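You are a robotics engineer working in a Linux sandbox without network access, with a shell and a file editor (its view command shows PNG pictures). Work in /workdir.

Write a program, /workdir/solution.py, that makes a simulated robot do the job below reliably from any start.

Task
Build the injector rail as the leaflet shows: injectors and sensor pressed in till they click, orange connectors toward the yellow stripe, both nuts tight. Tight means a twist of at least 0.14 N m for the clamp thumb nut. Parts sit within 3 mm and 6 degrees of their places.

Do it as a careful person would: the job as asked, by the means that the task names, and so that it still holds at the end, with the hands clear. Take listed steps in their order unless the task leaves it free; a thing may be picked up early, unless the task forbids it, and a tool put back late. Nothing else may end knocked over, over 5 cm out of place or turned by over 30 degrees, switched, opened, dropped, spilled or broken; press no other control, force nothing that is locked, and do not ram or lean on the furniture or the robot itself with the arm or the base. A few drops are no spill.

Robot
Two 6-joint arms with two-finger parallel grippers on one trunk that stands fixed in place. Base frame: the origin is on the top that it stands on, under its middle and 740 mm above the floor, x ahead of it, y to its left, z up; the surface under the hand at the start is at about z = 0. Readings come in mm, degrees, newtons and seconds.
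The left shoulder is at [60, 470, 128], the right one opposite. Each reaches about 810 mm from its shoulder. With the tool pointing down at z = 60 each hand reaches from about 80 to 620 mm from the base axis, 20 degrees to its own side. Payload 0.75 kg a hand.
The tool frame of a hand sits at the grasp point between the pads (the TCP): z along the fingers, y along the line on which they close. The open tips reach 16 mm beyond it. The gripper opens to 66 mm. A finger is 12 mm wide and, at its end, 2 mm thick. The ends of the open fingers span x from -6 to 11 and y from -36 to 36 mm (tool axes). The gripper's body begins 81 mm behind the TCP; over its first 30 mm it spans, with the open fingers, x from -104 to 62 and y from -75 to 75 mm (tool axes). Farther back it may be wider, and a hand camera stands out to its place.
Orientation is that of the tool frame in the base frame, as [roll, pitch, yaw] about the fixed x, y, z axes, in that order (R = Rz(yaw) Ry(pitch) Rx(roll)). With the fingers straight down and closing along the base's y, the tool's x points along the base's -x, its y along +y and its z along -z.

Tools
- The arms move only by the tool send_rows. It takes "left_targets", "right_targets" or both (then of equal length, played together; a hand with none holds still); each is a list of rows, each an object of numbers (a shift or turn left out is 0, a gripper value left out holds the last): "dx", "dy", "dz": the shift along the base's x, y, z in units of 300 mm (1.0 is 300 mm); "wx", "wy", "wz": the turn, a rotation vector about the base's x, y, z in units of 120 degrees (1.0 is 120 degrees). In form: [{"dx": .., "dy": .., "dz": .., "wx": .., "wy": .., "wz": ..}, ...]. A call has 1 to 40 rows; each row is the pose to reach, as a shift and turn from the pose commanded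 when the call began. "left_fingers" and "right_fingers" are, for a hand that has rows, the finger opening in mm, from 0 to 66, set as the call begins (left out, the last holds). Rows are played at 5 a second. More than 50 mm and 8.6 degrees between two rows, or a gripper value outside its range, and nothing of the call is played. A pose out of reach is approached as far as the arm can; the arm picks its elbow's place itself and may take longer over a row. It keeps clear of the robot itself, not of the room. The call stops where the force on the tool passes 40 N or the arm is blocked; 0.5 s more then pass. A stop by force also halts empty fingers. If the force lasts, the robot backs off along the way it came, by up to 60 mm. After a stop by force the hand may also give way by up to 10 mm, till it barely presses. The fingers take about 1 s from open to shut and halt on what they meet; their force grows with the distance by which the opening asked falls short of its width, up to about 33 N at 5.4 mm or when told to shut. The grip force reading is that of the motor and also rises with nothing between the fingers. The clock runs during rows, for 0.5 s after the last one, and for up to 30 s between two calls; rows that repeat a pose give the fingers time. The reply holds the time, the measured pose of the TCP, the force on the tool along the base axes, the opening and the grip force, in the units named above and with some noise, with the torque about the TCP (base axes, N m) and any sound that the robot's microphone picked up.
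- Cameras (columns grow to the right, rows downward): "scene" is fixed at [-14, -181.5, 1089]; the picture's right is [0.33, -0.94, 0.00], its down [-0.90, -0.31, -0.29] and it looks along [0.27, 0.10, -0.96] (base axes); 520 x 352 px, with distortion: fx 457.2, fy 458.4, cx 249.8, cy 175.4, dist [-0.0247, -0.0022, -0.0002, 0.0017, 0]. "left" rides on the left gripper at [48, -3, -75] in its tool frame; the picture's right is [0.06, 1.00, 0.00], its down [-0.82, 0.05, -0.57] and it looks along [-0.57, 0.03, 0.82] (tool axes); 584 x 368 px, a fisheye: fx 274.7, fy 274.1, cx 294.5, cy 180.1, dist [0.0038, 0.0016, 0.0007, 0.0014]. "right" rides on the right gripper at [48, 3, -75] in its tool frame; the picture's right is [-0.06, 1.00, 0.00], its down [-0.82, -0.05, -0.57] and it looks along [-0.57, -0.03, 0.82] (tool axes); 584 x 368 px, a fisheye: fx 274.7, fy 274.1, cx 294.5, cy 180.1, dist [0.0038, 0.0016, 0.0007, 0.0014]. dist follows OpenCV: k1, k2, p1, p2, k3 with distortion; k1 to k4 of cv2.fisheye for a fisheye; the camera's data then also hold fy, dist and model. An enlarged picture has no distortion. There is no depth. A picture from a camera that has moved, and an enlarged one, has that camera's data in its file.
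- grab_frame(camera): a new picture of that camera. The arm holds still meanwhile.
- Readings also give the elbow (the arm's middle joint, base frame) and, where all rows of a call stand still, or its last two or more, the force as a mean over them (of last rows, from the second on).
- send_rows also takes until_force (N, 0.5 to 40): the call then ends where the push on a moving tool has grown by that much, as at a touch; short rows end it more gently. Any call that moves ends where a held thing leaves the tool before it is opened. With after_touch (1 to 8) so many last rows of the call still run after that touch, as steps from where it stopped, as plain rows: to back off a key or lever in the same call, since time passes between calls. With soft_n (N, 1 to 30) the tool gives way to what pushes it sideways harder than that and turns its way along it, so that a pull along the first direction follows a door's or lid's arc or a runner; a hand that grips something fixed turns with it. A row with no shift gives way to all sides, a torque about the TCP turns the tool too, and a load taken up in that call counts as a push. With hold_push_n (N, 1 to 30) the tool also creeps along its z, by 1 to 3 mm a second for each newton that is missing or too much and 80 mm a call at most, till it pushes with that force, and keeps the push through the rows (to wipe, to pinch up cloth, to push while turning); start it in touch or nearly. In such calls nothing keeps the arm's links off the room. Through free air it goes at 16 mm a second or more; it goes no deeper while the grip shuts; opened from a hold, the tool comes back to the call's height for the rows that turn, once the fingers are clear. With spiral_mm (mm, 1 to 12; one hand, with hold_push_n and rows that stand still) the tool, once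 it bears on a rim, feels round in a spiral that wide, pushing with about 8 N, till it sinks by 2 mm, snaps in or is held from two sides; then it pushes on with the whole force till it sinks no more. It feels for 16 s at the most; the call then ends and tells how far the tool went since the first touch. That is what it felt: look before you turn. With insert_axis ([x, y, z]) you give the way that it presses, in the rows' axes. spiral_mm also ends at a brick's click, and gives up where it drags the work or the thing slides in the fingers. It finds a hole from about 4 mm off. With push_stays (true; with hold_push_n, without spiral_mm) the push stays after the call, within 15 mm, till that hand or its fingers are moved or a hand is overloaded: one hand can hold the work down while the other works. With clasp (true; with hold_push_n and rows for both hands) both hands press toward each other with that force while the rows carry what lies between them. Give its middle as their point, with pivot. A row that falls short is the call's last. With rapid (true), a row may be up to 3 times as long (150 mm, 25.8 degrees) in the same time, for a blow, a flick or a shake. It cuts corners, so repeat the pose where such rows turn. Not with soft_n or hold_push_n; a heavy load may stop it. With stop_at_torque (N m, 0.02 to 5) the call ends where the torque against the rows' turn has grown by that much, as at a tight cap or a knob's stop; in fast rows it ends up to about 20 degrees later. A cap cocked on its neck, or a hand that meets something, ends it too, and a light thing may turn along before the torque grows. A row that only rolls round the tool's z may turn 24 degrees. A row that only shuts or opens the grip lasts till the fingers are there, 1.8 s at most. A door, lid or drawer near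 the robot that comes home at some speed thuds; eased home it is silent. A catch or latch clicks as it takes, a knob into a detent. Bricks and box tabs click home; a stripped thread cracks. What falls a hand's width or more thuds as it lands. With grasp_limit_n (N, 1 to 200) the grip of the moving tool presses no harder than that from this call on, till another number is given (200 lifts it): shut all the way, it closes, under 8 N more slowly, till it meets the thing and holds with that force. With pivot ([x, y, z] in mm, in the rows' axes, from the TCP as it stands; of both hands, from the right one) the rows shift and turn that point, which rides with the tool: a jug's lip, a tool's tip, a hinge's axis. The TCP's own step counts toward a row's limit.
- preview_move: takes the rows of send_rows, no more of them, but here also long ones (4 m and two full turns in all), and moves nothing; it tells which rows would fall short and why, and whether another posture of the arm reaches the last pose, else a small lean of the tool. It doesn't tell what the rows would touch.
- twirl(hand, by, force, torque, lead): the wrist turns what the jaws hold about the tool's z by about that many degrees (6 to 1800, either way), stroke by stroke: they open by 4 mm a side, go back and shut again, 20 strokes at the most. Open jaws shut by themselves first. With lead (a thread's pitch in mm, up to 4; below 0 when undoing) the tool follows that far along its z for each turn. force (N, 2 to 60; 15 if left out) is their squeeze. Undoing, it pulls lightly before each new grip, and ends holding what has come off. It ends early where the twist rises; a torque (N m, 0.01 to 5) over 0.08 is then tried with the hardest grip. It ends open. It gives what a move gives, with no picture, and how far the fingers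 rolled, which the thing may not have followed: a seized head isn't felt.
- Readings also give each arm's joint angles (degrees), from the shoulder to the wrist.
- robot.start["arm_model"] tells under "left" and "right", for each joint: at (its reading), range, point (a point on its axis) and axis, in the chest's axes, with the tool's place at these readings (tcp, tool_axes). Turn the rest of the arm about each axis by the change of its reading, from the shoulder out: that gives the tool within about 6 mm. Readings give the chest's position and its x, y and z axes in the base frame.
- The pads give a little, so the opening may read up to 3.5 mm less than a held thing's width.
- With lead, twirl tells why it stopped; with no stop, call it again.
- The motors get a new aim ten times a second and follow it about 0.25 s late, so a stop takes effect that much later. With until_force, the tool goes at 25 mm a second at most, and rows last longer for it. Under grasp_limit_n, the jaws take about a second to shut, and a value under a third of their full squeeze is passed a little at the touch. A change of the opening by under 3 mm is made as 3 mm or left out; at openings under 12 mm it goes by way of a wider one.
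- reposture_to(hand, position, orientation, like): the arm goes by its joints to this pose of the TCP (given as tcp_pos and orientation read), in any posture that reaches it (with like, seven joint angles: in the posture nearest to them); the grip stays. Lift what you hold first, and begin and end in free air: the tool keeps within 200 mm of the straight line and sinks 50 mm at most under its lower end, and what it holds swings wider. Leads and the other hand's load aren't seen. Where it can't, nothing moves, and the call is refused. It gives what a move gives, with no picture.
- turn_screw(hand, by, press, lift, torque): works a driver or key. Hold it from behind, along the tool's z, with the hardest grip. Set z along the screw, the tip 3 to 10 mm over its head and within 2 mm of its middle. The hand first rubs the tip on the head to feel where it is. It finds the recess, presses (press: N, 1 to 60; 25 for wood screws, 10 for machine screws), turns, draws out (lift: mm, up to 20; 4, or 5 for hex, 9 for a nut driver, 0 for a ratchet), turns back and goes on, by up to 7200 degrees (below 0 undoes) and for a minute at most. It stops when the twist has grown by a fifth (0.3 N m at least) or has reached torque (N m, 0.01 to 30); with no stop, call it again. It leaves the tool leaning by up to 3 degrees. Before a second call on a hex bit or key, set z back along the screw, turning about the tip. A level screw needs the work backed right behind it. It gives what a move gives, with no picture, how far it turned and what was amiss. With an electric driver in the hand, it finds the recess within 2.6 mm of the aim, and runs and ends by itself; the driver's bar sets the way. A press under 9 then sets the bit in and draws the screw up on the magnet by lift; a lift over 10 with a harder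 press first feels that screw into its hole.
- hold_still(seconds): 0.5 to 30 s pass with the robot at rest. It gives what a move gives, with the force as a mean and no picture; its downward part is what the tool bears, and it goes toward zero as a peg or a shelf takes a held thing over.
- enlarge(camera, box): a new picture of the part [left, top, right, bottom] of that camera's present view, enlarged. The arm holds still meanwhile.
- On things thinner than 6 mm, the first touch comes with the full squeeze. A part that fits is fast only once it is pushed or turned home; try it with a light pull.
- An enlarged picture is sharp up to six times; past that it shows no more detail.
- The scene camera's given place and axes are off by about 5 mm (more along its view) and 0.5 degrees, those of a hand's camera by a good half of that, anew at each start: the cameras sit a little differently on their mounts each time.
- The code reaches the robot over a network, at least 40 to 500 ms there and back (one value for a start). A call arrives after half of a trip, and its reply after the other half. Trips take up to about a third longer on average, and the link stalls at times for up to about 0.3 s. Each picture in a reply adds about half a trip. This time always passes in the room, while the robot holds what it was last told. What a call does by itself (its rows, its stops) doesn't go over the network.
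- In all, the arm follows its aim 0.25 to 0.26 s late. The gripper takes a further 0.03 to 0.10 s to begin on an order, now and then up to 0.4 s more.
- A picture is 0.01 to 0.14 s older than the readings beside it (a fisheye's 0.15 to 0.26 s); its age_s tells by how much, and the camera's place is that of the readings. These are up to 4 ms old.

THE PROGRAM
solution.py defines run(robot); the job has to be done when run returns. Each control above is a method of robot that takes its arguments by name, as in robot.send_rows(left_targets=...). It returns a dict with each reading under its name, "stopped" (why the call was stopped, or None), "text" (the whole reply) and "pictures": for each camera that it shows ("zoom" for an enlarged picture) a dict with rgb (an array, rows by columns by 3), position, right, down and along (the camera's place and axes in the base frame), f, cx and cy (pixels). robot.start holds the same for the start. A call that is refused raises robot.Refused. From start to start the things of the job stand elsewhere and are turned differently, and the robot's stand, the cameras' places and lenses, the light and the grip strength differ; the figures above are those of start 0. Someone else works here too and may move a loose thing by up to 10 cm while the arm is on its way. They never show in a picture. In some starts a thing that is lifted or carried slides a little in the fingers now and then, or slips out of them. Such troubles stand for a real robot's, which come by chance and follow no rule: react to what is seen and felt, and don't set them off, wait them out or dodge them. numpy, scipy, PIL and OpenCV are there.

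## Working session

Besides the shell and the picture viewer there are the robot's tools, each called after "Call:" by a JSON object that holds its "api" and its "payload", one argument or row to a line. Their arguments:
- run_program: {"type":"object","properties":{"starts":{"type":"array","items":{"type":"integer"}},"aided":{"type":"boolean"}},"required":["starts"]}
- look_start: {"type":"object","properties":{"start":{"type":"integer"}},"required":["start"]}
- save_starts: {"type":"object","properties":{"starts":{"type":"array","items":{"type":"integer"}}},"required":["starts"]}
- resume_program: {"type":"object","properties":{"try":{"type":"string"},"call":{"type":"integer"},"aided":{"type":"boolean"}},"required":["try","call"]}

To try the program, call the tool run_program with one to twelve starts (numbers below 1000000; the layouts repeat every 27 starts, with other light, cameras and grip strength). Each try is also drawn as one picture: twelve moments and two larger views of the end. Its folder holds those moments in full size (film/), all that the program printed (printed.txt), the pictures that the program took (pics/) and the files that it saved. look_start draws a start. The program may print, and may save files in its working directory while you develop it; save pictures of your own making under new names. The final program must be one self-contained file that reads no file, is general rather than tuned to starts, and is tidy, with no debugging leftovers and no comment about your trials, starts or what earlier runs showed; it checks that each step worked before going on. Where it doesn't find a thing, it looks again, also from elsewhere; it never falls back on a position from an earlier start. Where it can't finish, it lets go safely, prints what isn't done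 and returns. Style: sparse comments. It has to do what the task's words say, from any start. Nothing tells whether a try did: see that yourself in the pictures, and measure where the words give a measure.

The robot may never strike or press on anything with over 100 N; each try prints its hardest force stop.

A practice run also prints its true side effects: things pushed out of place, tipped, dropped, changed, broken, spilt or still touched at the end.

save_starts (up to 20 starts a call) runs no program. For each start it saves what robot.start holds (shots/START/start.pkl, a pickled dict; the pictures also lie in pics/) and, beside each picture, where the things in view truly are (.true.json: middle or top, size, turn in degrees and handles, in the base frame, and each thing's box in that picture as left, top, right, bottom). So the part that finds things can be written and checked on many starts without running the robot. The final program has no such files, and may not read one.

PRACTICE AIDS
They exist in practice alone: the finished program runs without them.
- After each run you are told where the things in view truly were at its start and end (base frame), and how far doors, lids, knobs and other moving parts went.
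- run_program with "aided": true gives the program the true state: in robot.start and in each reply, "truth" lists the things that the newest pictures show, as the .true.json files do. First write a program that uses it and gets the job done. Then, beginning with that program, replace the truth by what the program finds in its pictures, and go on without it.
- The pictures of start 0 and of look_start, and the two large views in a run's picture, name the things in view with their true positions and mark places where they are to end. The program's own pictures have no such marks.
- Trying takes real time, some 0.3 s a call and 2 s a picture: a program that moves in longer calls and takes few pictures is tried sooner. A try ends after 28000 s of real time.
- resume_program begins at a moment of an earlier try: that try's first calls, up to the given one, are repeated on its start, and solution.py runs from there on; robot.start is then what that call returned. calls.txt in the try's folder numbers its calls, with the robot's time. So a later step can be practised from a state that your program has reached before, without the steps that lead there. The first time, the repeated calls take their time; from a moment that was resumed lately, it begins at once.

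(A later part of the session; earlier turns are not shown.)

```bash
        if fit.score > .55 and not self.cal.update(arm, picture, fit):
            log('  RAIL MOVED') #dev
            self.cal.place_rail(fit.T)
            return self.cal.update(arm, picture, fit)
        return fit.score > .55

    def spot_rail(self, arm):
        found = spot('rail', [View(arm.look(), self.of('leaflet'))])
        return any(self.fix_rail(arm, T) for score, T in found[:2] if score > .45)

    def find_rail(self):
        if not any(self.spot_rail(arm) for arm in self.tour(self.rail.middle)):
            raise Trouble('the rail is not to be seen')

    def sight_rail(self, arm, point, learn=False, guess=None, spread=(2, 2, 1.5, .4, .4, .6), size=200):
        """The rail as this arm's camera sees it round one of its points; where too little of it shows, as it was last known."""
        guess = self.rail.T if guess is None else guess
        picture = arm.look(apply(guess, point), size)
        for reach in (4, 9):
            fit = Fit(self.rail.shape, guess, picture, self.screens(arm, self.rail), reach, spread, point)
            self.show(arm, 'rail', self.rail.shape, picture, fit, guess) #dev
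            if fit.score > .5:
                break
        else:
            if fit.count > 70 and fit.score < .35:
                raise RailLost('the rail is not where it was')
            fit.T, fit.spread = guess, spread
        if learn and fit.score > .6:
            self.cal.update(arm, picture, fit)
            fit.T = arm.tool @ arm.mount() @ inv(picture.pose) @ fit.T
        return fit

    def identify(self, arm, thing, guesses, reach):
        """The best fit of a resting thing, among guesses, in a close picture."""
        picture = arm.look(apply(guesses[0], thing.centre), 2 * thing.radius + 2 * reach + 24)
        screens = self.screens(arm, thing)
        fits = [Fit(thing.shape, T, picture, screens, reach, resting(thing.kind, T)) for T in guesses]
        best = max(fits, key=lambda f: f.score)
        if thing.kind in RESTS and best.score > .3:
            tilted = [nudge(best.T, np.r_[0, 0, 3, 14 * a], thing.centre) for a in ring(1, 0, n=4) * (best.score < .8)]
            propped = max((Fit(thing.shape, T, picture, screens, 4, resting(thing.kind, T, 12)) for T in [best.T] + tilted[:4 if best.score < .8 else 0]), key=lambda f: f.score)
            log('     flat', ['%.2f' % f.score for f in fits], 'propped %.2f' % propped.score, difference(propped.T, best.T, thing.centre)) #dev
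            best = propped if propped.score > best.score + .1 else best
        self.show(arm, thing.kind, thing.shape, picture, best, guesses[0]) #dev
        return best

    def scan(self, arm, kinds):
        """Adds the things that this camera sees well and that are not known yet; gives its wide picture."""
        picture = arm.look()
        dump('wide', picture) #dev
        view, eye = View(picture, self.of('leaflet')), picture.pose[:3, 3]
        for kind in kinds:
            if len(self.of(kind)) >= self.wanted[kind]:
                continue
            small = kind in RESTS
            found = spot(kind, [view], self.of('rail', 'long block', 'square block', 'bar') * small)
            guesses = [(T, apply(T, LOOKS[kind][0][1].mean(0))) for score, T in found if score > (.55 if small else .8)]
            while guesses and len(self.of(kind)) < self.wanted[kind]:
                first = guesses[0][1]
                same = [between(key - eye, first - eye) < 2 for _, key in guesses]
                group = [T for (T, key), alike in zip(guesses, same) if alike and not self.covered(key, eye, kind)]
                guesses = [g for g, alike in zip(guesses, same) if not alike]
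                if group and between(eye - first, Z) < 38:
                    thing = Thing(kind, group[0])
                    fit = self.identify(arm, thing, group, 6)
                    if fit.score > .6:
                        thing.T = fit.T
                        self.things.append(thing)
                        log('FOUND', kind, thing.middle, thing.T[:3, 2]) #dev
        return picture

    def covered(self, point, eye, kind):
        """Whether what shows at a point is a thing that is known already."""
        return any(hidden(apply(inv(t.T), [point]), apply(inv(t.T), eye), t.shape, 9 if t.kind == kind else 2)[0] for t in self.things)

    def search(self, kind, near=None):
        """Looks till one more thing of a kind is found."""
        known = len(self.of(kind))
        for count, arm in enumerate(self.tour(near)):
            self.scan(arm, [kind])
            if len(self.of(kind)) > known or (known and count >= 3):
                return
        raise Trouble('no %s is to be seen' % kind)

    def check_hold(self, arm):
        """Measures how the thing sits in the fingers, between whose pads it can only slide and swivel."""
        thing, shape = arm.held, arm.held.shape
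        if arm.opening < 4:
            raise Trouble('the %s is not in the fingers' % thing.kind)
        if thing.kind == 'seal':
            squash = inv(arm.hold) @ np.diag([1, min(1, (arm.opening + .5) / 18), 1, 1]) @ arm.hold
            shape = [Solid(apply(squash, s.points), s.colour) for s in shape]
        T, grasp, long = arm.tool @ arm.hold, Z * GRIPS[thing.kind][0], thing.kind == 'bar'
        picture, screens = arm.look(apply(T, thing.centre), 2 * thing.radius + 30), self.screens(arm, thing)
        fit = Fit(shape, T, picture, screens, 3, spread_along(arm.tool, (1, .001, .5, .001, .15, .001 + .3 * long)), grasp)
        swivels = [nudge(fit.T, np.r_[0, 0, 0, arm.tool[:3, 1] * a], grasp) for a in ((0, -12, 12) if fit.score < .65 else (0,))]
        slid = max((Fit(shape, S, picture, screens, 8, spread_along(arm.tool, (4, .001, 4, .001, 6, .001 + .3 * long)), grasp) for S in swivels), key=lambda f: f.score)
        log('     firm %.2f slid %.2f' % (fit.score, slid.score), difference(inv(arm.tool) @ slid.T, arm.hold, grasp)) #dev
        fit = slid if slid.score > fit.score + .08 else fit
        self.show(arm, 'hold', shape, picture, fit, T) #dev
        if fit.score < .4:
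            raise Trouble('the %s sits badly in the fingers' % thing.kind)
        arm.hold = inv(arm.tool) @ fit.T


EOF
python3 - <<'EOF'
def sub(f,a,b):
    s=open(f).read(); assert a in s,(f,a); open(f,'w').write(s.replace(a,b,1))
sub('/workdir/src/c_arm.py','''    """A step did not work out."""
''','''    """A step did not work out."""


class RailLost(Trouble):
    """The rail has to be found again."""
''')
f='/workdir/src/g_plan.py'
sub(f,"'nut': (10, 5, 33, 10)","'nut': (10, 6.5, 33, 10)")
sub(f,"for lean in (0, -12, 12, -24, 24)]\n    up =","for lean in (0, -12, 12, -24, 24, -45, 45)]\n    up =")
sub(f,"(sign < 0 and kind == 'injector') * lean / 40)","(sign < 0 and kind == 'injector') * 3)")
sub(f,'''            for arm in self.arms:
                total = cost''','''            for arm in self.arms * bool(G[2, 2] < -.999 or not fine or thing.kind != 'nut'):
                total = cost''')
sub(f,'''        rest = np.eye(4) if upright(thing.T) else shift(*-thing.middle[:2], 0) @ thing.T
''','''        round_one = thing.kind in ('seal', 'nut')
        rest = max(RESTS.get(thing.kind, [np.eye(4)])[:2], key=lambda R: R[2, :3] @ thing.T[2, :3])
        rest = shift(*-apply(rest, thing.centre)[:2], 0) @ rest
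''')
sub(f,"for yaw in [0] if upright(thing.T) and thing.kind != 'bar' else range(0, 360, 30):","for yaw in [0] if round_one else range(0, 360, 30):")
sub(f,"[T] if yaw or not upright(T) or thing.kind == 'bar' else turned(T, 45), limit=","turned(T, 45) if round_one else [T], ")
sub(f,'''def grasp_pose(''','''def turned(seat, step=15):
    return [seat @ spin(Z * a) for a in range(0, 360, step)]


def grasp_pose(''')
open(f,'a').write('\n\n\n') if not open(f).read().endswith('\n') else open(f,'a').write('\n\n')
EOF
cat > src/i_job.py <<'EOF'
# ---------------------------------------------------------------- handling the parts

SEAT = {'seal': 29.5, 'injector': 12.3, 'sensor': 21.5, 'bar': SHOULDER, 'nut': SHOULDER + 8}
MOUTH = {'injector': 40.5, 'sensor': RAIL_TOP}
PECKS = ((0, 0), (1.2, 0), (-1.2, 0), (0, 1.2), (0, -1.2))


class Handler(Finder):
    def __init__(self, robot):
        super().__init__(robot)
        self.last_seen = {}

    def lose(self, thing, place=None):
        self.things.remove(thing)
        self.last_seen[thing.kind] = thing.middle if place is None else place

    def pick(self, arm, thing, G):
        """Takes a thing by the grasp G; false if it did not lie as planned."""
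        height, _, width, force = GRIPS[thing.kind]
        planned = thing.T
        arm.grip(width)
        self.go(arm, shift(0, 0, 25) @ planned @ G)
        fit = self.identify(arm, thing, [planned], 12)
        if fit.score < .5:
            log('  GONE') #dev
            self.lose(thing)
            return False
        change = difference(fit.T, planned, thing.centre)
        for other in self.of(*WANTED):
            if other.distance(thing.middle[None], 70) < 70:
                other.T = shift(*change[:2], 0) @ other.T
        thing.T, T = fit.T, fit.T @ G
        if norm(change[:3]) > 12 or norm(change[3:]) > 10 or not arm.reaches(T) or self.crowding(T, width, thing) == np.inf:
            log('  replan', change) #dev
            return False
        arm.line(shift(0, 0, 15) @ T)
        if self.identify(arm, thing, [thing.T], 3).score < .45:
            log('  GONE late') #dev
            self.lose(thing)
            return False
        arm.line(T, 5)
        arm.settle(T, across=1, along=.8)
        self.state(arm, 'at', T) #dev
        arm.grip(0, force, 6)
        self.state(arm, 'gripped', T) #dev
        arm.held, arm.hold, arm.taken_at = thing, inv(arm.tool) @ thing.T, T
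        arm.hold = nudge(arm.hold, np.r_[0, -apply(arm.hold, Z * height)[1], 0, angles(swing(arm.hold[:3, 2], arm.hold[:3, 2] * (1, 0, 1)))], Z * height)
        arm.line(shift(0, 0, 25) @ T)
        self.check_hold(arm)
        return True

    def let_go(self, arm, away=25 * Z):
        thing = arm.held
        thing.T = arm.tool @ arm.hold
        arm.push(0)
        arm.held = None
        arm.grip(GRIPS[thing.kind][2] - 3, rows=3)
        arm.line(shift(*away) @ arm.tool)

    def lay_down(self, arm, T):
        """Sets the held thing down with the tool near T, as low as both can go."""
        thing = arm.held
        lowest = min(apply(T @ arm.hold, thing.cloud)[:, 2].min(), apply(T, hand_points(arm.opening))[:, 2].min() - 1)
        T = shift(0, 0, max(0, -lowest)) @ T
        self.go(arm, shift(0, 0, 20) @ T)
        arm.settle(T, across=5, along=1, tilt=2)
        self.state(arm, 'laid', T) #dev
        self.let_go(arm)

    def choose(self, kind, targets):
        """Which thing of a kind to take next, and how: (thing, plan, whether the plan is only a first leg)."""
        if kind in self.last_seen or not self.of(kind):
            self.search(kind, self.last_seen.pop(kind, None))
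        plans = [(self.carry(thing, thing.T, targets, fine=True), thing) for thing in self.of(kind)]
        for plan, thing in sorted(plans, key=lambda p: p[0][0] if p[0] else np.inf):
            relay = self.relay(thing, targets, plan[0] - 3 if plan else np.inf)
            if relay or plan:
                return thing, relay or plan, bool(relay)
        for thing in self.of(kind):
            self.lose(thing)
        raise Trouble('there is no way to carry the ' + kind)

    def fetch(self, kind, seats):
        """Takes a thing so that it can go to one of these seats on the rail, by way of the table if need be."""
        for _ in range(8):
            thing, (cost, arm, G, target), relay = self.choose(kind, self.rail.T @ np.array(seats))
            log('plan', thing.kind, 'relay' if relay else 'direct', arm.side, '%.1f' % cost, thing.middle, arm.solve(thing.T @ G), (thing.T @ G)[:3, 2], '->', target[:3, 3], arm.solve(target @ G), (target @ G)[:3, 2]) #dev
            seat = inv(self.rail.T) @ target
            if self.pick(arm, thing, G):
                if not relay:
                    return arm, thing, seat
                self.lay_down(arm, target @ inv(arm.hold))
                self.lose(thing)
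        raise Trouble('could not get hold of the ' + kind)

    def bring(self, arm, place):
        """Carries the held thing to a place on the rail, and measures it in the fingers there."""
        T = self.rail.T @ place @ inv(arm.hold)
        arm.line(T) if norm(difference(T, arm.tool)) < 20 else self.go(arm, T)
        self.check_hold(arm)

    def poise(self, arm, rail, entry, lift):
        """The tool pose from which a dip by lift takes the held thing to its entry pose on the rail."""
        T = rail @ entry @ inv(arm.hold)
        if not arm.reaches(T, -1):
            raise Trouble('out of reach')
        return arm.tool_at(arm.dipped(arm.solve(T), -lift, arm.hold[:3, 3]))

    def align(self, arm, entry, lift, across):
        """Poises the held thing before its entry pose, as the camera sees it and the rail."""
        self.bring(arm, shift(0, 0, 14) @ entry)
        tip = arm.hold[:3, 3]
        for looks in range(6):
            rail = self.sight_rail(arm, entry[:3, 3], learn=looks == 0).T
            T = self.poise(arm, rail, entry, lift)
            self.state(arm, 'align', T, tip) #dev
            if arm.settle(T, tip, 1.3 * across, 1.3, 1.3, tries=0):
                break
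            arm.settle(T, tip, across, 1, 1)
        return rail

    def lower(self, arm, rail, goal):
        """Dips the held thing to a height on the rail, or till it bears on something; gives what is left to go."""
        def left():
            return (inv(rail) @ arm.tool @ arm.hold)[2, 3] - goal

        arm.dip(left(), arm.hold[:3, 3])
        for more in (0, 1, 2):
            self.state(arm, 'lower %.1f' % left()) #dev
            if left() < 1 or (more and arm.force[2] > 3):
                break
            arm.dip(left() + 1 + more, arm.hold[:3, 3], relax=False)
        return left()

    def examine(self, arm, thing, guesses, spread, reach=3.):
        """Measures a thing on the rail, from guesses in the rail's frame; gives its pose there and the rail's."""
        rail = self.sight_rail(arm, guesses[0][:3, 3]).T
        picture = arm.look(apply(rail @ guesses[0], thing.centre), 2 * thing.radius + 30)
        screens = [(fingers(arm.opening), arm.tool), (self.rail.shape, rail)]
        fit = max((Fit(thing.shape, rail @ S, picture, screens, reach, spread) for S in guesses), key=lambda f: f.score)
        self.show(arm, 'set ' + thing.kind, thing.shape, picture, fit, rail @ guesses[0]) #dev
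        if fit.score < .45:
            self.lose(thing)
            raise Trouble('the %s is not where it was put' % thing.kind)
        thing.T = fit.T
        return inv(rail) @ fit.T, rail

    def mount(self, thing, seat):
        """Makes a thing a part of the rail's shape."""
        self.things.remove(thing)
        self.wanted[thing.kind] -= 1
        covered = [s for s in self.rail.shape if s.planes is None and norm(s.points.mean(0)[:2] - seat[:2, 3]) < 1]
        self.rail.shape = [s for s in self.rail.shape if s not in covered] + [Solid(apply(seat, s.points), s.colour) for s in thing.shape]
        self.cal.loosen_rail()

    def standing(self, kind, x):
        """The thing of a kind that has been stood at x on the rail, if there is one."""
        there = [t for t in self.of(kind) if upright(t.T) and norm((inv(self.rail.T) @ t.T)[:2, 3] - (x, 0)) < 5]
        return there[0] if there else None

    def sweep(self, arm, q, opening, thing):
        """The angles between which the last joint can turn, from posture q, without the hand meeting anything."""
        def free(angle):
            points = apply(arm.tool_at(q + ROLL_JOINT * (angle - q[5])), hand_points(opening))
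            return clearance(points[points[:, 2] > 110], self.others(thing), 10) > 8

        low, high = q[5], q[5]
        while low > LOWEST[5] + 5 and free(max(low - 10, LOWEST[5] + 5)):
            low = max(low - 10, LOWEST[5] + 5)
        while high < HIGHEST[5] - 5 and free(min(high + 10, HIGHEST[5] - 5)):
            high = min(high + 10, HIGHEST[5] - 5)
        return low, high

    def overhand(self, thing, poses, height, opening):
        """Takes a hand over a thing, coaxial, so that it can turn it through these poses; gives the arm and the grasp."""
        best = np.inf, None, None
        for arm, azimuth in itertools.product(self.arms, range(0, 360, 10)):
            G = pose(downward(azimuth), Z * (height + 16))
            tools = np.array(poses) @ G
            cost = self.strain(arm, tools, True).max() + arm.parked + 2.5 * (thing.kind == 'injector') * (1 - G[1, 0])
            if cost < best[0]:
                cost += max(self.crowding(T, opening, thing) for T in tools)
            if cost < best[0] and len(poses) > 1:
                low, high = self.sweep(arm, arm.solve(tools[0]), opening, thing)
                cost += 0 if low <= arm.solve(tools[1])[5] <= high else 20
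            if cost < best[0]:
                best = cost, arm, G
        _, arm, G = best
        if not arm:
            raise Trouble('cannot reach over the ' + thing.kind)
        arm.grip(opening)
        self.go(arm, shift(0, 0, 28) @ poses[0] @ G)
        return arm, G

    def recover(self):
        """Frees the hands after a mishap; what they still hold goes back to where it was taken."""
        for arm in self.arms:
            thing = arm.held
            if thing:
                arm.grip(0, GRIPS[thing.kind][3], 6)
                place = arm.tool[:3, 3]
                try:
                    if arm.opening > 4:
                        self.lay_down(arm, shift(0, 0, 1) @ arm.taken_at)
                        place = thing.middle
                finally:
                    self.lose(thing, place)
                    arm.held = None
            if not arm.parked:
                arm.grip(min(66, max(arm.opening + 8, 24)), rows=3)
                arm.drive(self.raised(arm, arm.q, 130))


# ---------------------------------------------------------------- the job


class Job(Handler):
    def put_seal(self, x):
        arm, thing, seat = self.fetch('seal', turned(shift(x, 0, RAIL_TOP)))
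        rail = self.align(arm, shift(0, 0, -1) @ seat, 3.5, .45)
        self.lower(arm, rail, SEAT['seal'])
        self.state(arm, 'down', rail @ seat @ inv(arm.hold), arm.hold[:3, 3]) #dev
        self.let_go(arm)
        seat = shift(0, 0, SEAT['seal'] - RAIL_TOP) @ seat
        cocked = [nudge(seat, np.r_[0, 0, 2, 25 * a], thing.centre) for a in ring(1, 0, n=6)]
        found, _ = self.examine(arm, thing, [seat] + cocked, (1.5, 1.5, 1.5, 10, 10, .1), 2.5)
        miss = difference(found, seat, thing.centre)
        log('SEAL', miss, tr(arm, 'seal', thing.middle)) #dev
        if between(found[:3, 2], Z) > 8 or norm(miss[:3]) > 3:
            raise Trouble('the seal does not sit in its port')
        self.mount(thing, seat)

    def stand(self, kind, x):
        """Puts an injector or the sensor loosely into its port."""
        mouth = MOUTH[kind]
        arm, thing, seat = self.fetch(kind, turned(shift(x, 0, mouth)))
        for across, along in PECKS:
            side = (seat @ inv(arm.hold))[:3, 1]
            rail = self.align(arm, shift(*(across * np.cross(side, Z) + along * side - Z)) @ seat, 4, .5)
            left = self.lower(arm, rail, mouth - 6)
            self.state(arm, 'dipped', rail @ seat @ inv(arm.hold), arm.hold[:3, 3]) #dev
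            if left < 2:
                break
            arm.line(shift(0, 0, 8) @ arm.tool)
        else:
            raise Trouble('the %s does not enter its port' % kind)
        arm.line(rail @ shift(0, 0, SEAT[kind] + 5 - mouth) @ seat @ inv(arm.hold), 3, learn=0)
        self.state(arm, 'down', rail @ seat @ inv(arm.hold), arm.hold[:3, 3]) #dev
        self.let_go(arm, -25 * arm.tool[:3, 2])
        thing.T = self.rail.T @ shift(0, 0, SEAT[kind] + 2 - mouth) @ seat
        log('STOOD', tr(arm, thing.kind, thing.middle)) #dev
        return thing

    def press_in(self, kind, x):
        """Stands an injector or the sensor in its port, turns the connector to the stripe, and presses till it clicks."""
        thing, keyed = self.standing(kind, x) or self.stand(kind, x), kind == 'injector'
        height, width = (65, 22) if keyed else (40, 24)
        spread = (1.2, 1.2, 2, 2, 2, 8 if keyed else .1)
        seat = shift(x, 0, SEAT[kind]) @ spin(Z * 180)
        arm, G = self.overhand(thing, [thing.T] + [self.rail.T @ seat] * keyed, height, width)
        self.sight_rail(arm, seat[:3, 3], learn=True)
        stood = inv(self.rail.T) @ thing.T
        guesses = [shift(0, 0, up) @ stood @ spin(Z * a) for up in (0, 8) for a in (0, -30, 30)[:1 + 2 * keyed]]
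        stood, rail = self.examine(arm, thing, guesses, spread, 4)
        log('   stands', stood[:3, 3], stood[:3, 2], heading(stood[:3, 0])) #dev
        top = apply(stood, Z * height)
        T = rail @ shift(*top - Z * height) @ spin(Z * heading(stood[:3, 0])) @ G
        arm.line(T, 5)
        arm.settle(T, across=.5)
        arm.grip(0, 200, 5)
        self.state(arm, 'gripped', T) #dev
        if arm.opening < 4:
            self.lose(thing)
            raise Trouble('missed the ' + kind)
        upright_there = rail @ shift(x, 0, stood[2, 3]) @ spin(Z * heading(stood[:3, 0])) @ G
        if norm(top[:2] - (x, 0)) > 1.5 or stood[2, 3] > seat[2, 3] + 5:
            arm.settle(upright_there, across=.6, tries=4)
            arm.push(5)
            self.state(arm, 'righted', upright_there) #dev
        if keyed:
            arm.roll(arm.q[5] + arm.solve(rail @ seat @ G)[5] - arm.solve(T)[5], 12)
            for _ in range(4):
                stood, _ = self.examine(arm, thing, [shift(0, 0, 2) @ seat @ spin(Z * a) for a in (0, -20, 20)], spread)
                askew = wrap(heading(stood[:3, 0]) - 180)
                log('   askew %.1f' % askew, tr(arm, thing.kind, thing.middle)) #dev
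                if abs(askew) < 1.5:
                    break
                arm.roll(arm.q[5] + askew)
        T, arm.heard = arm.tool, ''
        for force in (8, 14, 20, 25, 29, 33, 37, 41, 45):
            arm.push(force)
            self.state(arm, 'push %d' % force, T) #dev
            if arm.heard:
                break
        arm.push(0)
        arm.grip(width, rows=3)
        arm.line(shift(0, 0, 28) @ T)
        stood, _ = self.examine(arm, thing, [seat, shift(0, 0, 8) @ seat], spread, 4)
        log('PRESSED', arm.heard, stood[:3, 3], stood[:3, 2], heading(stood[:3, 0]), tr(arm, thing.kind, thing.middle), tr(arm, 'rail', thing.middle)) #dev
        if not arm.heard:
            raise Trouble('the %s did not click' % kind)
        self.mount(thing, seat)

    def put_bar(self):
        arm, thing, seat = self.fetch('bar', turned(shift(0, 0, STUD_TOP), 180))
        for across, along in PECKS:
            # The bar hides the rail below it, so the rail is sighted from either side.
            self.bring(arm, shift(0, 32, 14) @ seat)
            fit = self.sight_rail(arm, seat[:3, 3], size=400)
            arm.line(self.rail.T @ shift(0, -32, 14) @ seat @ inv(arm.hold))
            rail = self.sight_rail(arm, seat[:3, 3], guess=fit.T, spread=fit.spread, size=400).T
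            T = self.poise(arm, rail, shift(along, across, 0) @ seat, 3)
            arm.line(shift(0, 0, 6) @ T)
            self.check_hold(arm)
            T = self.poise(arm, rail, shift(along, across, 0) @ seat, 3)
            arm.settle(T, arm.hold[:3, 3], .4, 1, .3)
            self.state(arm, 'poised', T, arm.hold[:3, 3]) #dev
            if self.lower(arm, rail, STUD_TOP - 6) < 2:
                break
            arm.line(shift(0, 0, 14) @ arm.tool)
        else:
            raise Trouble('the bar does not go over the studs')
        arm.line(shift(0, 0, SHOULDER + 2 - (inv(rail) @ arm.tool @ arm.hold)[2, 3]) @ arm.tool, 3, learn=0)
        self.state(arm, 'down', rail @ seat @ inv(arm.hold), arm.hold[:3, 3]) #dev
        self.let_go(arm, 40 * Z)
        seat = shift(0, 0, SHOULDER - STUD_TOP) @ seat
        picture = arm.look(apply(rail @ seat, thing.centre), 400)
        fit = Fit(thing.shape, rail @ seat, picture, [(fingers(arm.opening), arm.tool)], 4, spread_along(rail, (1, 1, 5, .5, 3, .5)), thing.centre)
        self.show(arm, 'set bar', thing.shape, picture, fit, rail @ seat) #dev
        log('BAR', tr(arm, 'bar', thing.middle)) #dev
        thing.T = fit.T
        if fit.score < .5 or abs(difference(fit.T, rail @ seat, thing.centre)[2]) > 3.5:
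            raise Trouble('the bar does not lie on the shoulders of the studs')
        self.mount(thing, seat)

    def start_nut(self, x):
        """Sets a nut on its stud and gives it a first turn."""
        arm, thing, seat = self.fetch('nut', turned(shift(x, 0, STUD_TOP)))
        rail = self.align(arm, seat, 3, .4)
        self.lower(arm, rail, STUD_TOP - 3)
        self.state(arm, 'down', rail @ seat @ inv(arm.hold), arm.hold[:3, 3]) #dev
        arm.push(2)
        for angle in self.sweep(arm, arm.q, 33, thing):
            arm.roll(angle, 15)
        self.let_go(arm)
        thing.T = self.rail.T @ shift(x, 0, STUD_TOP - 2.5)
        return thing

    def screw_on(self, x):
        """Runs a nut down in strokes of the wrist and tightens it."""
        thing = self.standing('nut', x) or self.start_nut(x)
        seat, height = shift(x, 0, SEAT['nut']), (inv(self.rail.T) @ thing.T)[2, 3]
        arm, G = self.overhand(thing, [thing.T], 3.5, 31)
        self.sight_rail(arm, seat[:3, 3], learn=True)
        low, high = self.sweep(arm, arm.solve(thing.T @ G), 31, thing)
        arm.roll(low)
        friction = []
        for _ in range(5):
            arm.roll(arm.q[5] + 3)
            friction.append(arm.torque[2])
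        friction, turns, twists = np.median(friction), 0, []
        log('  sweep', low, high, 'friction', friction) #dev
        while turns < 10 and len(twists) < 5 and not (twists and max(twists) > .25 - .02 * len(twists)):
            arm.grip(31, rows=3)
            arm.roll(low)
            found, rail = self.examine(arm, thing, [shift(x, 0, max(height - turns, seat[2, 3]))], (2, 2, .5, .3, .3, .1))
            T = pose(downward(heading(arm.tool[:3, 0]) + 180), apply(rail @ found, G[:3, 3]))
            arm.settle(T, across=.5, along=1)
            self.state(arm, 'centred %.1f' % turns, T) #dev
            arm.grip(0, 200, 5)
            if not arm.roll(high, 8, stop_at_torque=.1):
                twists += self.tighten(arm, high, friction)
            turns += (arm.q[5] - low) / 360
        arm.grip(31, rows=3)
        arm.line(shift(0, 0, 25) @ arm.tool)
        found, _ = self.examine(arm, thing, [seat, shift(0, 0, 4) @ seat], (1, 1, 3, .3, .3, .1))
        log('NUT', turns, twists, found[:3, 3], tr(arm, 'nut', thing.middle), tr(arm, 'rail', thing.middle)) #dev
        if max(twists + [0]) < .17:
            raise Trouble('the nut does not come tight')
        self.mount(thing, seat)

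    def tighten(self, arm, limit, friction):
        """Turns on in small steps till the twist is enough or the fingers slip; gives the twist reached, if it had begun to rise."""
        readings, most = [0], 0
        for _ in range(22):
            if arm.q[5] > limit - 3:
                break
            arm.roll(arm.q[5] + 3)
            readings.append(arm.torque[2] - friction)
            twist = np.mean(readings[-2:])
            most = max(most, twist)
            if twist > .25 or twist < most - .08:
                break
        log('  twist', np.array(readings)) #dev
        return [most] * bool(most > .1)

    def insist(self, step, *args):
        """Tries a step till it has worked, looking again after each mishap."""
        for left in range(7, -1, -1):
            try:
                return step(*args)
            except (Trouble, self.robot.Refused) as trouble:
                log('TROUBLE', repr(trouble)) #dev
                self.recover()
                if not left:
                    raise
                if isinstance(trouble, RailLost):
                    self.find_rail()

    def steps(self):
        out = [('seal %d' % (k + 1), self.put_seal, x) for k, x in enumerate(PORTS)]
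        out += [('injector %d' % (k + 1), self.press_in, 'injector', x) for k, x in enumerate(PORTS)]
        out += [('sensor', self.press_in, 'sensor', SENSOR_PORT), ('clamp bar', self.put_bar)]
        return out + [('thumb nut %d' % (k + 1), self.screw_on, x) for k, x in enumerate(STUDS)]


EOF
cat > dev/x7.py <<'EOF'
def run(robot):
    J = Job(robot)
    try:
        J.get_bearings(); save(J, 'found')
        for name, step, *args in J.steps():
            log('=====', name); J.insist(step, *args); save(J, name.replace(' ', ''))
        log('DONE')
    except Exception:
        import traceback; log(traceback.format_exc())
    for a in J.arms: J.park(a)
EOF
python3 - <<'EOF'
def sub(f,a,b):
    s=open(f).read(); assert a in s,(f,a); open(f,'w').write(s.replace(a,b,1))
f='/workdir/dev/devkit.py'
sub(f,"def tr(arm, kind, p):\n","def tr(arm, kind, p):\n    if 'truth' not in arm.robot.start: return ''\n")
s=open(f).read()
s=s[:s.index('def refresh')]+'''def save(J, name):
    _pk.dump((J.cal.x, J.cal.P, J.wanted, [(t.kind, t.T, [(s.points, s.colour) for s in t.shape]) for t in J.things], [(a.aim, a.lag, a.parked, a.hold, a.held and J.things.index(a.held), a.taken_at) for a in J.arms]), open(name + '.pkl', 'wb'))
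    log('SAVED', name, max(a.reply['time_s'] for a in J.arms), 'cpu %.0f' % _time.process_time())
def resumed(robot, path):
    s = dict(robot.hold_still(seconds=.5)); s['pictures'] = {}
    for c in ('left', 'right'):
        r = robot.grab_frame(camera=c); s['pictures'][c] = r['pictures'][c]
    if 'truth' in r: s['truth'] = r['truth']
    robot.start = s
    J = Job(robot); x, P, J.wanted, things, arms = _pk.load(open(path, 'rb')); J.things = []
    for k, T, shape in things:
        t = Thing(k, T); t.shape = [Solid(*s) for s in shape]; J.things.append(t)
    J.rail = J.of('rail')[0]; J.cal = Calibration(J.arms, J.rail); J.cal.x, J.cal.P = x, P; J.cal.publish()
    for a, (aim, lag, parked, hold, held, at) in zip(J.arms, arms): a.aim, a.lag, a.parked, a.hold, a.held, a.doubt, a.taken_at = aim, lag, parked, hold, held and J.things[held], 0, at
    return J
'''
open(f,'w').write(s)
EOF
dev/build.sh dev/x7.py; python3 -m pyflakes solution.py 2>/dev/null | head
```

```text
(no output)
```

Call:
{"api": "run_program", "payload": {
  "starts": [15],
  "aided": true
}}

```text
start 15: the program ran to its end; ended at 590 s after 351 calls; force stops 0; side effects: none; picture: runs/040_start15/film.png
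truly, at the start (base frame, mm): injector rail body middle [280.0, -42.0, 45.0], turned -90.0 degrees; injector seal middle [89.0, 207.0, 6.0], turned 158.0 degrees; injector seal middle [400.0, 319.0, 6.0], turned 29.0 degrees; injector seal middle [194.0, 39.0, 6.0], turned 57.0 degrees; injector seal middle [379.0, 84.0, 6.0], turned -118.0 degrees; clamp bar middle [236.0, -240.0, 4.0], turned -5.0 degrees; gas injector middle [221.0, 241.0, 10.0], turned 170.0 degrees; gas injector middle [375.0, -25.0, 10.0], turned -164.0 degrees; gas injector middle [476.0, 249.0, 10.0], turned -163.0 degrees; gas injector middle [177.0, -76.0, 10.0], turned -24.0 degrees; clamp thumb nut middle [466.0, -371.0, 8.0], turned 101.0 degrees; clamp thumb nut middle [174.0, -148.0, 8.0], turned -41.0 degrees; pressure sensor middle [87.0, -228.0, 11.0], turned 112.0 degrees; injector block middle [315.0, 250.0, 16.0], turned -90.0 degrees; leaflet middle [529.0, -125.0, 133.0], turned -88.0 degrees; sensor block middle [360.0, -360.0, 10.0], turned -90.0 degrees
truly, at the end (base frame, mm): injector rail body middle [280.0, -42.0, 45.0], turned -90.0 degrees; injector seal middle [279.0, -90.0, 35.0], turned -115.0 degrees; injector seal middle [280.0, -50.0, 35.0], turned 120.0 degrees; injector seal middle [280.0, -10.0, 35.0], turned -158.0 degrees; clamp bar middle [236.0, -240.0, 4.0], turned -5.0 degrees; gas injector middle [273.0, 30.0, 53.0], turned -90.0 degrees; gas injector middle [115.0, 2.0, 10.0], turned 150.0 degrees; gas injector middle [273.0, -10.0, 53.0], turned -88.0 degrees; gas injector middle [177.0, -76.0, 10.0], turned -24.0 degrees; clamp thumb nut middle [466.0, -371.0, 8.0], turned 101.0 degrees; clamp thumb nut middle [174.0, -148.0, 8.0], turned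 -41.0 degrees; pressure sensor middle [87.0, -228.0, 11.0], turned 112.0 degrees; sensor block middle [360.0, -360.0, 10.0], turned -90.0 degrees; injector block middle [315.0, 250.0, 16.0], turned -90.0 degrees
```

```bash
cd /workdir; cat runs/040_start15/out.txt | tail -80; wc -l src/*.py; cat dev/build.sh dev/x7.py dev/devkit.py
```

```text
  t438 gripped [-0.31  0.11 -0.26 -0.23 -0.05  0.05] F [-1.6  1.3 -0.7] open 8.0 17.7 
     firm 0.69 slid 0.69 [ 0.8   0.   -0.44 -0.    0.33  0.  ]
  #96 hold 0.69 151 [ 0.2  -0.73  0.24 -0.01 -0.   -0.  ] orange 0.7 brass 0.4 black 0.8
     firm 0.71 slid 0.76 [ 0.05  0.   -0.14 -0.    0.48  0.  ]
  #97 hold 0.71 151 [-0.09  0.04 -0.02  0.    0.01  0.  ] orange 0.8 brass 0.2 black 0.8
  #98 rail 0.78 57 [ 0.92 -0.21  1.05  0.06  0.04 -0.05] brass 0.8 black 0.7
  t449 align [-0.75  1.57  9.07  0.45  0.13  0.42] F [ 0.6 -0.4 -0.7] open 8.0 18.3 
  #99 rail 0.67 103 [ 0.17 -0.01  0.13  0.01  0.    0.04] orange 0.5 brass 0.8 black 0.7
  t455 align [0.36 0.1  0.37 0.1  0.44 0.18] F [-0.1  1.9 -2.1] open 8.0 17.6 
  t458 lower 0.4  F [-0.3  0.3 -1.1] open 8.0 17.8 
  t458 dipped [ 0.61  0.88 -5.64  0.69  0.41  0.2 ] F [-0.3  0.3 -1.1] open 8.0 17.8 
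  t460 down [  0.94  -0.51 -22.22  -0.14   0.04   0.08] F [ 0.3 -0.5 -1.7] open 8.0 17.8 
STOOD ([284.0, -4.0, 55.0], 149.0, 0)
  #100 rail 0.65 374 [ 0.61 -0.94  0.63 -0.1  -0.52 -0.14] red 0.9 lit green 0.3 orange 0.7 brass 0.7 green 0.2 yellow 0.8 black 0.5
  #101 rail 0.66 370 [ 0.16 -0.36  0.44 -0.23 -0.49 -0.04] red 0.9 lit green 0.2 orange 0.7 brass 0.8 green 0.2 yellow 0.8 black 0.6
  #102 set injector 0.67 203 [ 0.28 -1.1  -1.66 -0.13  0.61 -3.5 ] orange 0.3 brass 0.9 black 0.8
   stands [-19.47  -0.96  12.7 ] [-0.    0.01  1.  ] 56.55632848036712
  t496 gripped [ 0.01  0.33 -0.1   0.42  0.59  0.03] F [1.4 3.7 0.5] open 7.6 33.2 
  #103 rail 0.72 479 [-0.05 -0.31 -0.27 -0.33  0.17 -0.14] red 0.9 lit green 0.3 orange 0.4 brass 1.0 green 0.2 yellow 1.0 black 0.8
  #104 set injector 0.56 141 [-0.59 -0.75  0.69 -0.36  0.02 -0.33] orange 0.6 brass 0.5 black 0.6
   askew -0.3 ([273.0, -10.0, 55.0], -88.0, 0)
  t503 push 8 [ 0.09 -0.2  -0.1   0.    0.   -0.  ] F [-0.1 -1.   1.9] open 7.6 32.9 
  t505 push 14 [ 0.19 -0.3  -0.4  -0.    0.   -0.  ] F [0.1 1.9 8.5] open 7.6 32.9 
  t507 push 20 [ 0.29 -0.4  -0.5  -0.09  0.04 -0.  ] F [-1.1  0.7 13.9] open 7.6 32.7 
  t508 push 25 [ 0.38 -0.6  -0.7  -0.25  0.2  -0.  ] F [-4.  -6.7 15.4] open 7.6 32.9 
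  t509 push 29 [ 0.38 -0.7  -0.7  -0.25  0.2  -0.  ] F [-2.5 -2.2 19.9] open 7.6 33.2 
  t511 push 33 [ 0.38 -0.7  -0.8  -0.21  0.3  -0.  ] F [-1.4 -0.1 24.3] open 7.6 33.4 
  t512 push 37 [ 0.39 -0.2  -1.7  -0.08  0.36  0.1 ] F [ 2.6  4.6 28.9] open 7.6 32.9 heard: snap
  #105 rail 0.72 503 [ 0.04 -0.57 -0.26 -0.38  0.1  -0.15] red 0.9 lit green 0.3 orange 0.5 brass 1.0 green 0.4 yellow 1.0 black 0.7
  #106 set injector 0.76 205 [ 0.21 -0.53 -0.14  0.03 -0.19 -0.17] orange 0.4 brass 1.0 black 0.9
PRESSED  snap [-19.49   0.38  12.18] [ 0. -0.  1.] 179.83041836702512 ([273.0, -10.0, 53.0], -88.0, 0) ([280.0, -42.0, 45.0], -90.0, 0)
SAVED injector2 518.9 cpu 29
===== injector 3
plan injector relay left 2.2 [381.81 -28.06   4.96] [-55.56  50.96  49.38   1.45  82.13  17.88] [ 0.   -0.01 -1.  ] -> [106.49 -37.23  11.  ] [-80.72  26.63  92.82   3.94  61.9   37.27] [ 0.04 -0.02 -1.  ]
     flat ['0.57'] propped 0.89 [-1.15  2.83  3.51  0.14  0.44 -0.51]
  #107 injector 0.89 164 [-0.09 -2.82  3.57  0.94 -2.57  0.2 ] orange 0.9 brass 0.8 black 0.9
     flat ['0.87'] propped 0.87 [-0.06  0.13  0.16  0.19 -0.02 -0.02]
  #108 injector 0.87 192 [-0.25  0.39  0.06 -0.11  0.26 -0.06] orange 0.8 brass 0.9 black 0.9
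  t540 at [ 0.11  0.25 -0.24  0.11  0.17  0.02] F [-2.1  3.8 -1.7] open 27.0 0.1 
  t543 gripped [ 0.21  0.15 -0.04  0.11  0.17  0.02] F [ 0.8 -0.6 -0.1] open 7.6 26.5 
     firm 0.80 slid 0.87 [ 1.03  0.   -1.63  0.    1.06 -0.  ]
  #109 hold 0.80 57 [-0.01  0.02  0.08 -0.01 -0.   -0.  ] brass 0.5 black 1.0
  t556 laid [-0.24 -1.28  0.79 -0.07 -0.01  0.13] F [ 1.4 -6.7 -0.3] open 7.6 25.5 
     flat ['0.53', '0.22', '0.18'] propped 0.92 [ 0.36 -0.54 -6.42 -0.09  0.15 -0.1 ]
  #111 injector 0.92 179 [-0.69 -2.53 -6.46 -0.13  0.46 -1.18] orange 0.9 brass 0.9 black 1.0
FOUND injector [121.02  -0.74   3.4 ] [ 0.5   0.87 -0.01]
TROUBLE Trouble('there is no way to carry the injector')
Traceback (most recent call last):
  File "solution.py", line 1569, in insist
    return step(*args)
  File "solution.py", line 1424, in press_in
    thing, keyed = self.standing(kind, x) or self.stand(kind, x), kind == 'injector'
                                             ~~~~~~~~~~^^^^^^^^^
  File "solution.py", line 1404, in stand
    arm, thing, seat = self.fetch(kind, turned(shift(x, 0, mouth)))
                       ~~~~~~~~~~^^^^^^^^^^^^^^^^^^^^^^^^^^^^^^^^^^
  File "solution.py", line 1254, in fetch
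    thing, (cost, arm, G, target), relay = self.choose(kind, self.rail.T @ np.array(seats))
                                           ~~~~~~~~~~~^^^^^^^^^^^^^^^^^^^^^^^^^^^^^^^^^^^^^
  File "solution.py", line 1249, in choose
    raise Trouble('there is no way to carry the ' + kind)
<run_path>.Trouble: there is no way to carry the injector

During handling of the above exception, another exception occurred:

Traceback (most recent call last):
  File "solution.py", line 1640, in run
    log('=====', name); J.insist(step, *args); save(J, name.replace(' ', ''))
                        ~~~~~~~~^^^^^^^^^^^^^
  File "solution.py", line 1572, in insist
    self.recover()
    ~~~~~~~~~~~~^^
  File "solution.py", line 1379, in recover
    arm.drive(self.raised(arm, arm.q, 130))
    ~~~~~~~~~^^^^^^^^^^^^^^^^^^^^^^^^^^^^^^
  File "solution.py", line 421, in drive
    ahead = self.lead(q, way)
                         ^^^
UnboundLocalError: cannot access local variable 'way' where it is not associated with a value

  139 src/a_geom.py
  136 src/b_vision.py
  220 src/c_arm.py
   65 src/d_room.py
  138 src/e_detect.py
   49 src/e_zcalib.py
   88 src/f_move.py
  105 src/g_plan.py
  228 src/h_find.py
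  416 src/i_job.py
 1584 total
#!/bin/bash
# build.sh EXPERIMENT : sources + aids + experiment -> solution.py
cd /workdir; cat src/[a-z]_*.py dev/devkit.py $1 > solution.py; python3 -m py_compile solution.py
def run(robot):
    J = Job(robot)
    try:
        J.get_bearings(); save(J, 'found')
        for name, step, *args in J.steps():
            log('=====', name); J.insist(step, *args); save(J, name.replace(' ', ''))
        log('DONE')
    except Exception:
        import traceback; log(traceback.format_exc())
    for a in J.arms: J.park(a)
# ---- development aids
import pickle as _pk, os as _os, time as _time
np.set_printoptions(precision=2, suppress=True, linewidth=200)
_F = open('out.txt', 'w', buffering=1); _N = [0]; _os.makedirs('dbg', exist_ok=True)
def log(*a): print(*a, file=_F)
def dump(tag, picture, items=(), screens=()):
    im = np.ascontiguousarray(picture.rgb[:, :, ::-1]); eye = inv(picture.pose)
    for (shape, T), col in zip(items, [(0, 255, 255), (255, 255, 0), (255, 0, 255), (0, 255, 0)] * 9):
        for x, y in outline(shape, eye @ T, picture, [(s, eye @ S) for s, S in screens])[1]:
            cv2.circle(im, (int(x * 16), int(y * 16)), 10, col, -1, cv2.LINE_AA, 4)
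    _N[0] += 1; name = f'dbg/{_N[0]:03d}_{tag.replace(" ", "_")}'
    cv2.imwrite(name + '.jpg', im, [1, 92])
    _pk.dump(dict(data=picture.data, pose=picture.pose, items=[T for _, T in items], screens=screens and [S for _, S in screens]), open(name + '.pkl', 'wb'))
    return _N[0]
def truth_things(truth):
    out = []
    for t in truth:
        c, yaw, n = np.array(t['centre']), t['yaw'], t['name']; flat = pose(turn(Z * yaw), c * [1, 1, 0])
        if n == 'injector rail body': out.append(Thing('rail', flat @ shift(-12.5, 0, 0)))
        elif n == 'injector seal': out.append(Thing('seal', flat))
        elif n == 'clamp bar': out.append(Thing('bar', flat))
        elif n == 'clamp thumb nut': out.append(Thing('nut', flat))
        elif n == 'injector block': out.append(Thing('long block', flat))
        elif n == 'sensor block': out.append(Thing('square block', flat))
        elif n == 'leaflet': out.append(Thing('leaflet', flat @ shift(0, -96.5, 0)))
        elif n == 'gas injector': out.append(Thing('injector', flat @ shift(0, 0, 11) @ spin(-Z * 90) @ spin(Y * 90) @ spin(-Z * 10) @ shift(0, -7, -39)))
        elif n == 'pressure sensor': out.append(Thing('sensor', flat @ shift(0, 0, 10.4) @ spin(Y * 90) @ shift(0, 0, -23)))
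    return out
NAMES = {'seal': 'injector seal', 'injector': 'gas injector', 'sensor': 'pressure sensor', 'bar': 'clamp bar', 'nut': 'clamp thumb nut', 'rail': 'injector rail body'}
def tr(arm, kind, p):
    if 'truth' not in arm.robot.start: return ''
    c = [t for t in arm.robot.grab_frame(camera=arm.side).get('truth', []) if t['name'] == NAMES[kind]]
    if not c: return None
    t = min(c, key=lambda t: norm(np.array(t['centre'][:2]) - p[:2])); return t['centre'], t['yaw'], t.get('tilt')
def says(arm): return ' | '.join(l for l in arm.reply['text'].split('\n') if not l.startswith(('left', 'right', 'chest', 'time_s')))
def save(J, name):
    _pk.dump((J.cal.x, J.cal.P, J.wanted, [(t.kind, t.T, [(s.points, s.colour) for s in t.shape]) for t in J.things], [(a.aim, a.lag, a.parked, a.hold, a.held and J.things.index(a.held), a.taken_at) for a in J.arms]), open(name + '.pkl', 'wb'))
    log('SAVED', name, max(a.reply['time_s'] for a in J.arms), 'cpu %.0f' % _time.process_time())
def resumed(robot, path):
    s = dict(robot.hold_still(seconds=.5)); s['pictures'] = {}
    for c in ('left', 'right'):
        r = robot.grab_frame(camera=c); s['pictures'][c] = r['pictures'][c]
    if 'truth' in r: s['truth'] = r['truth']
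    robot.start = s
    J = Job(robot); x, P, J.wanted, things, arms = _pk.load(open(path, 'rb')); J.things = []
    for k, T, shape in things:
        t = Thing(k, T); t.shape = [Solid(*s) for s in shape]; J.things.append(t)
    J.rail = J.of('rail')[0]; J.cal = Calibration(J.arms, J.rail); J.cal.x, J.cal.P = x, P; J.cal.publish()
    for a, (aim, lag, parked, hold, held, at) in zip(J.arms, arms): a.aim, a.lag, a.parked, a.hold, a.held, a.doubt, a.taken_at = aim, lag, parked, hold, held and J.things[held], 0, at
    return J
```

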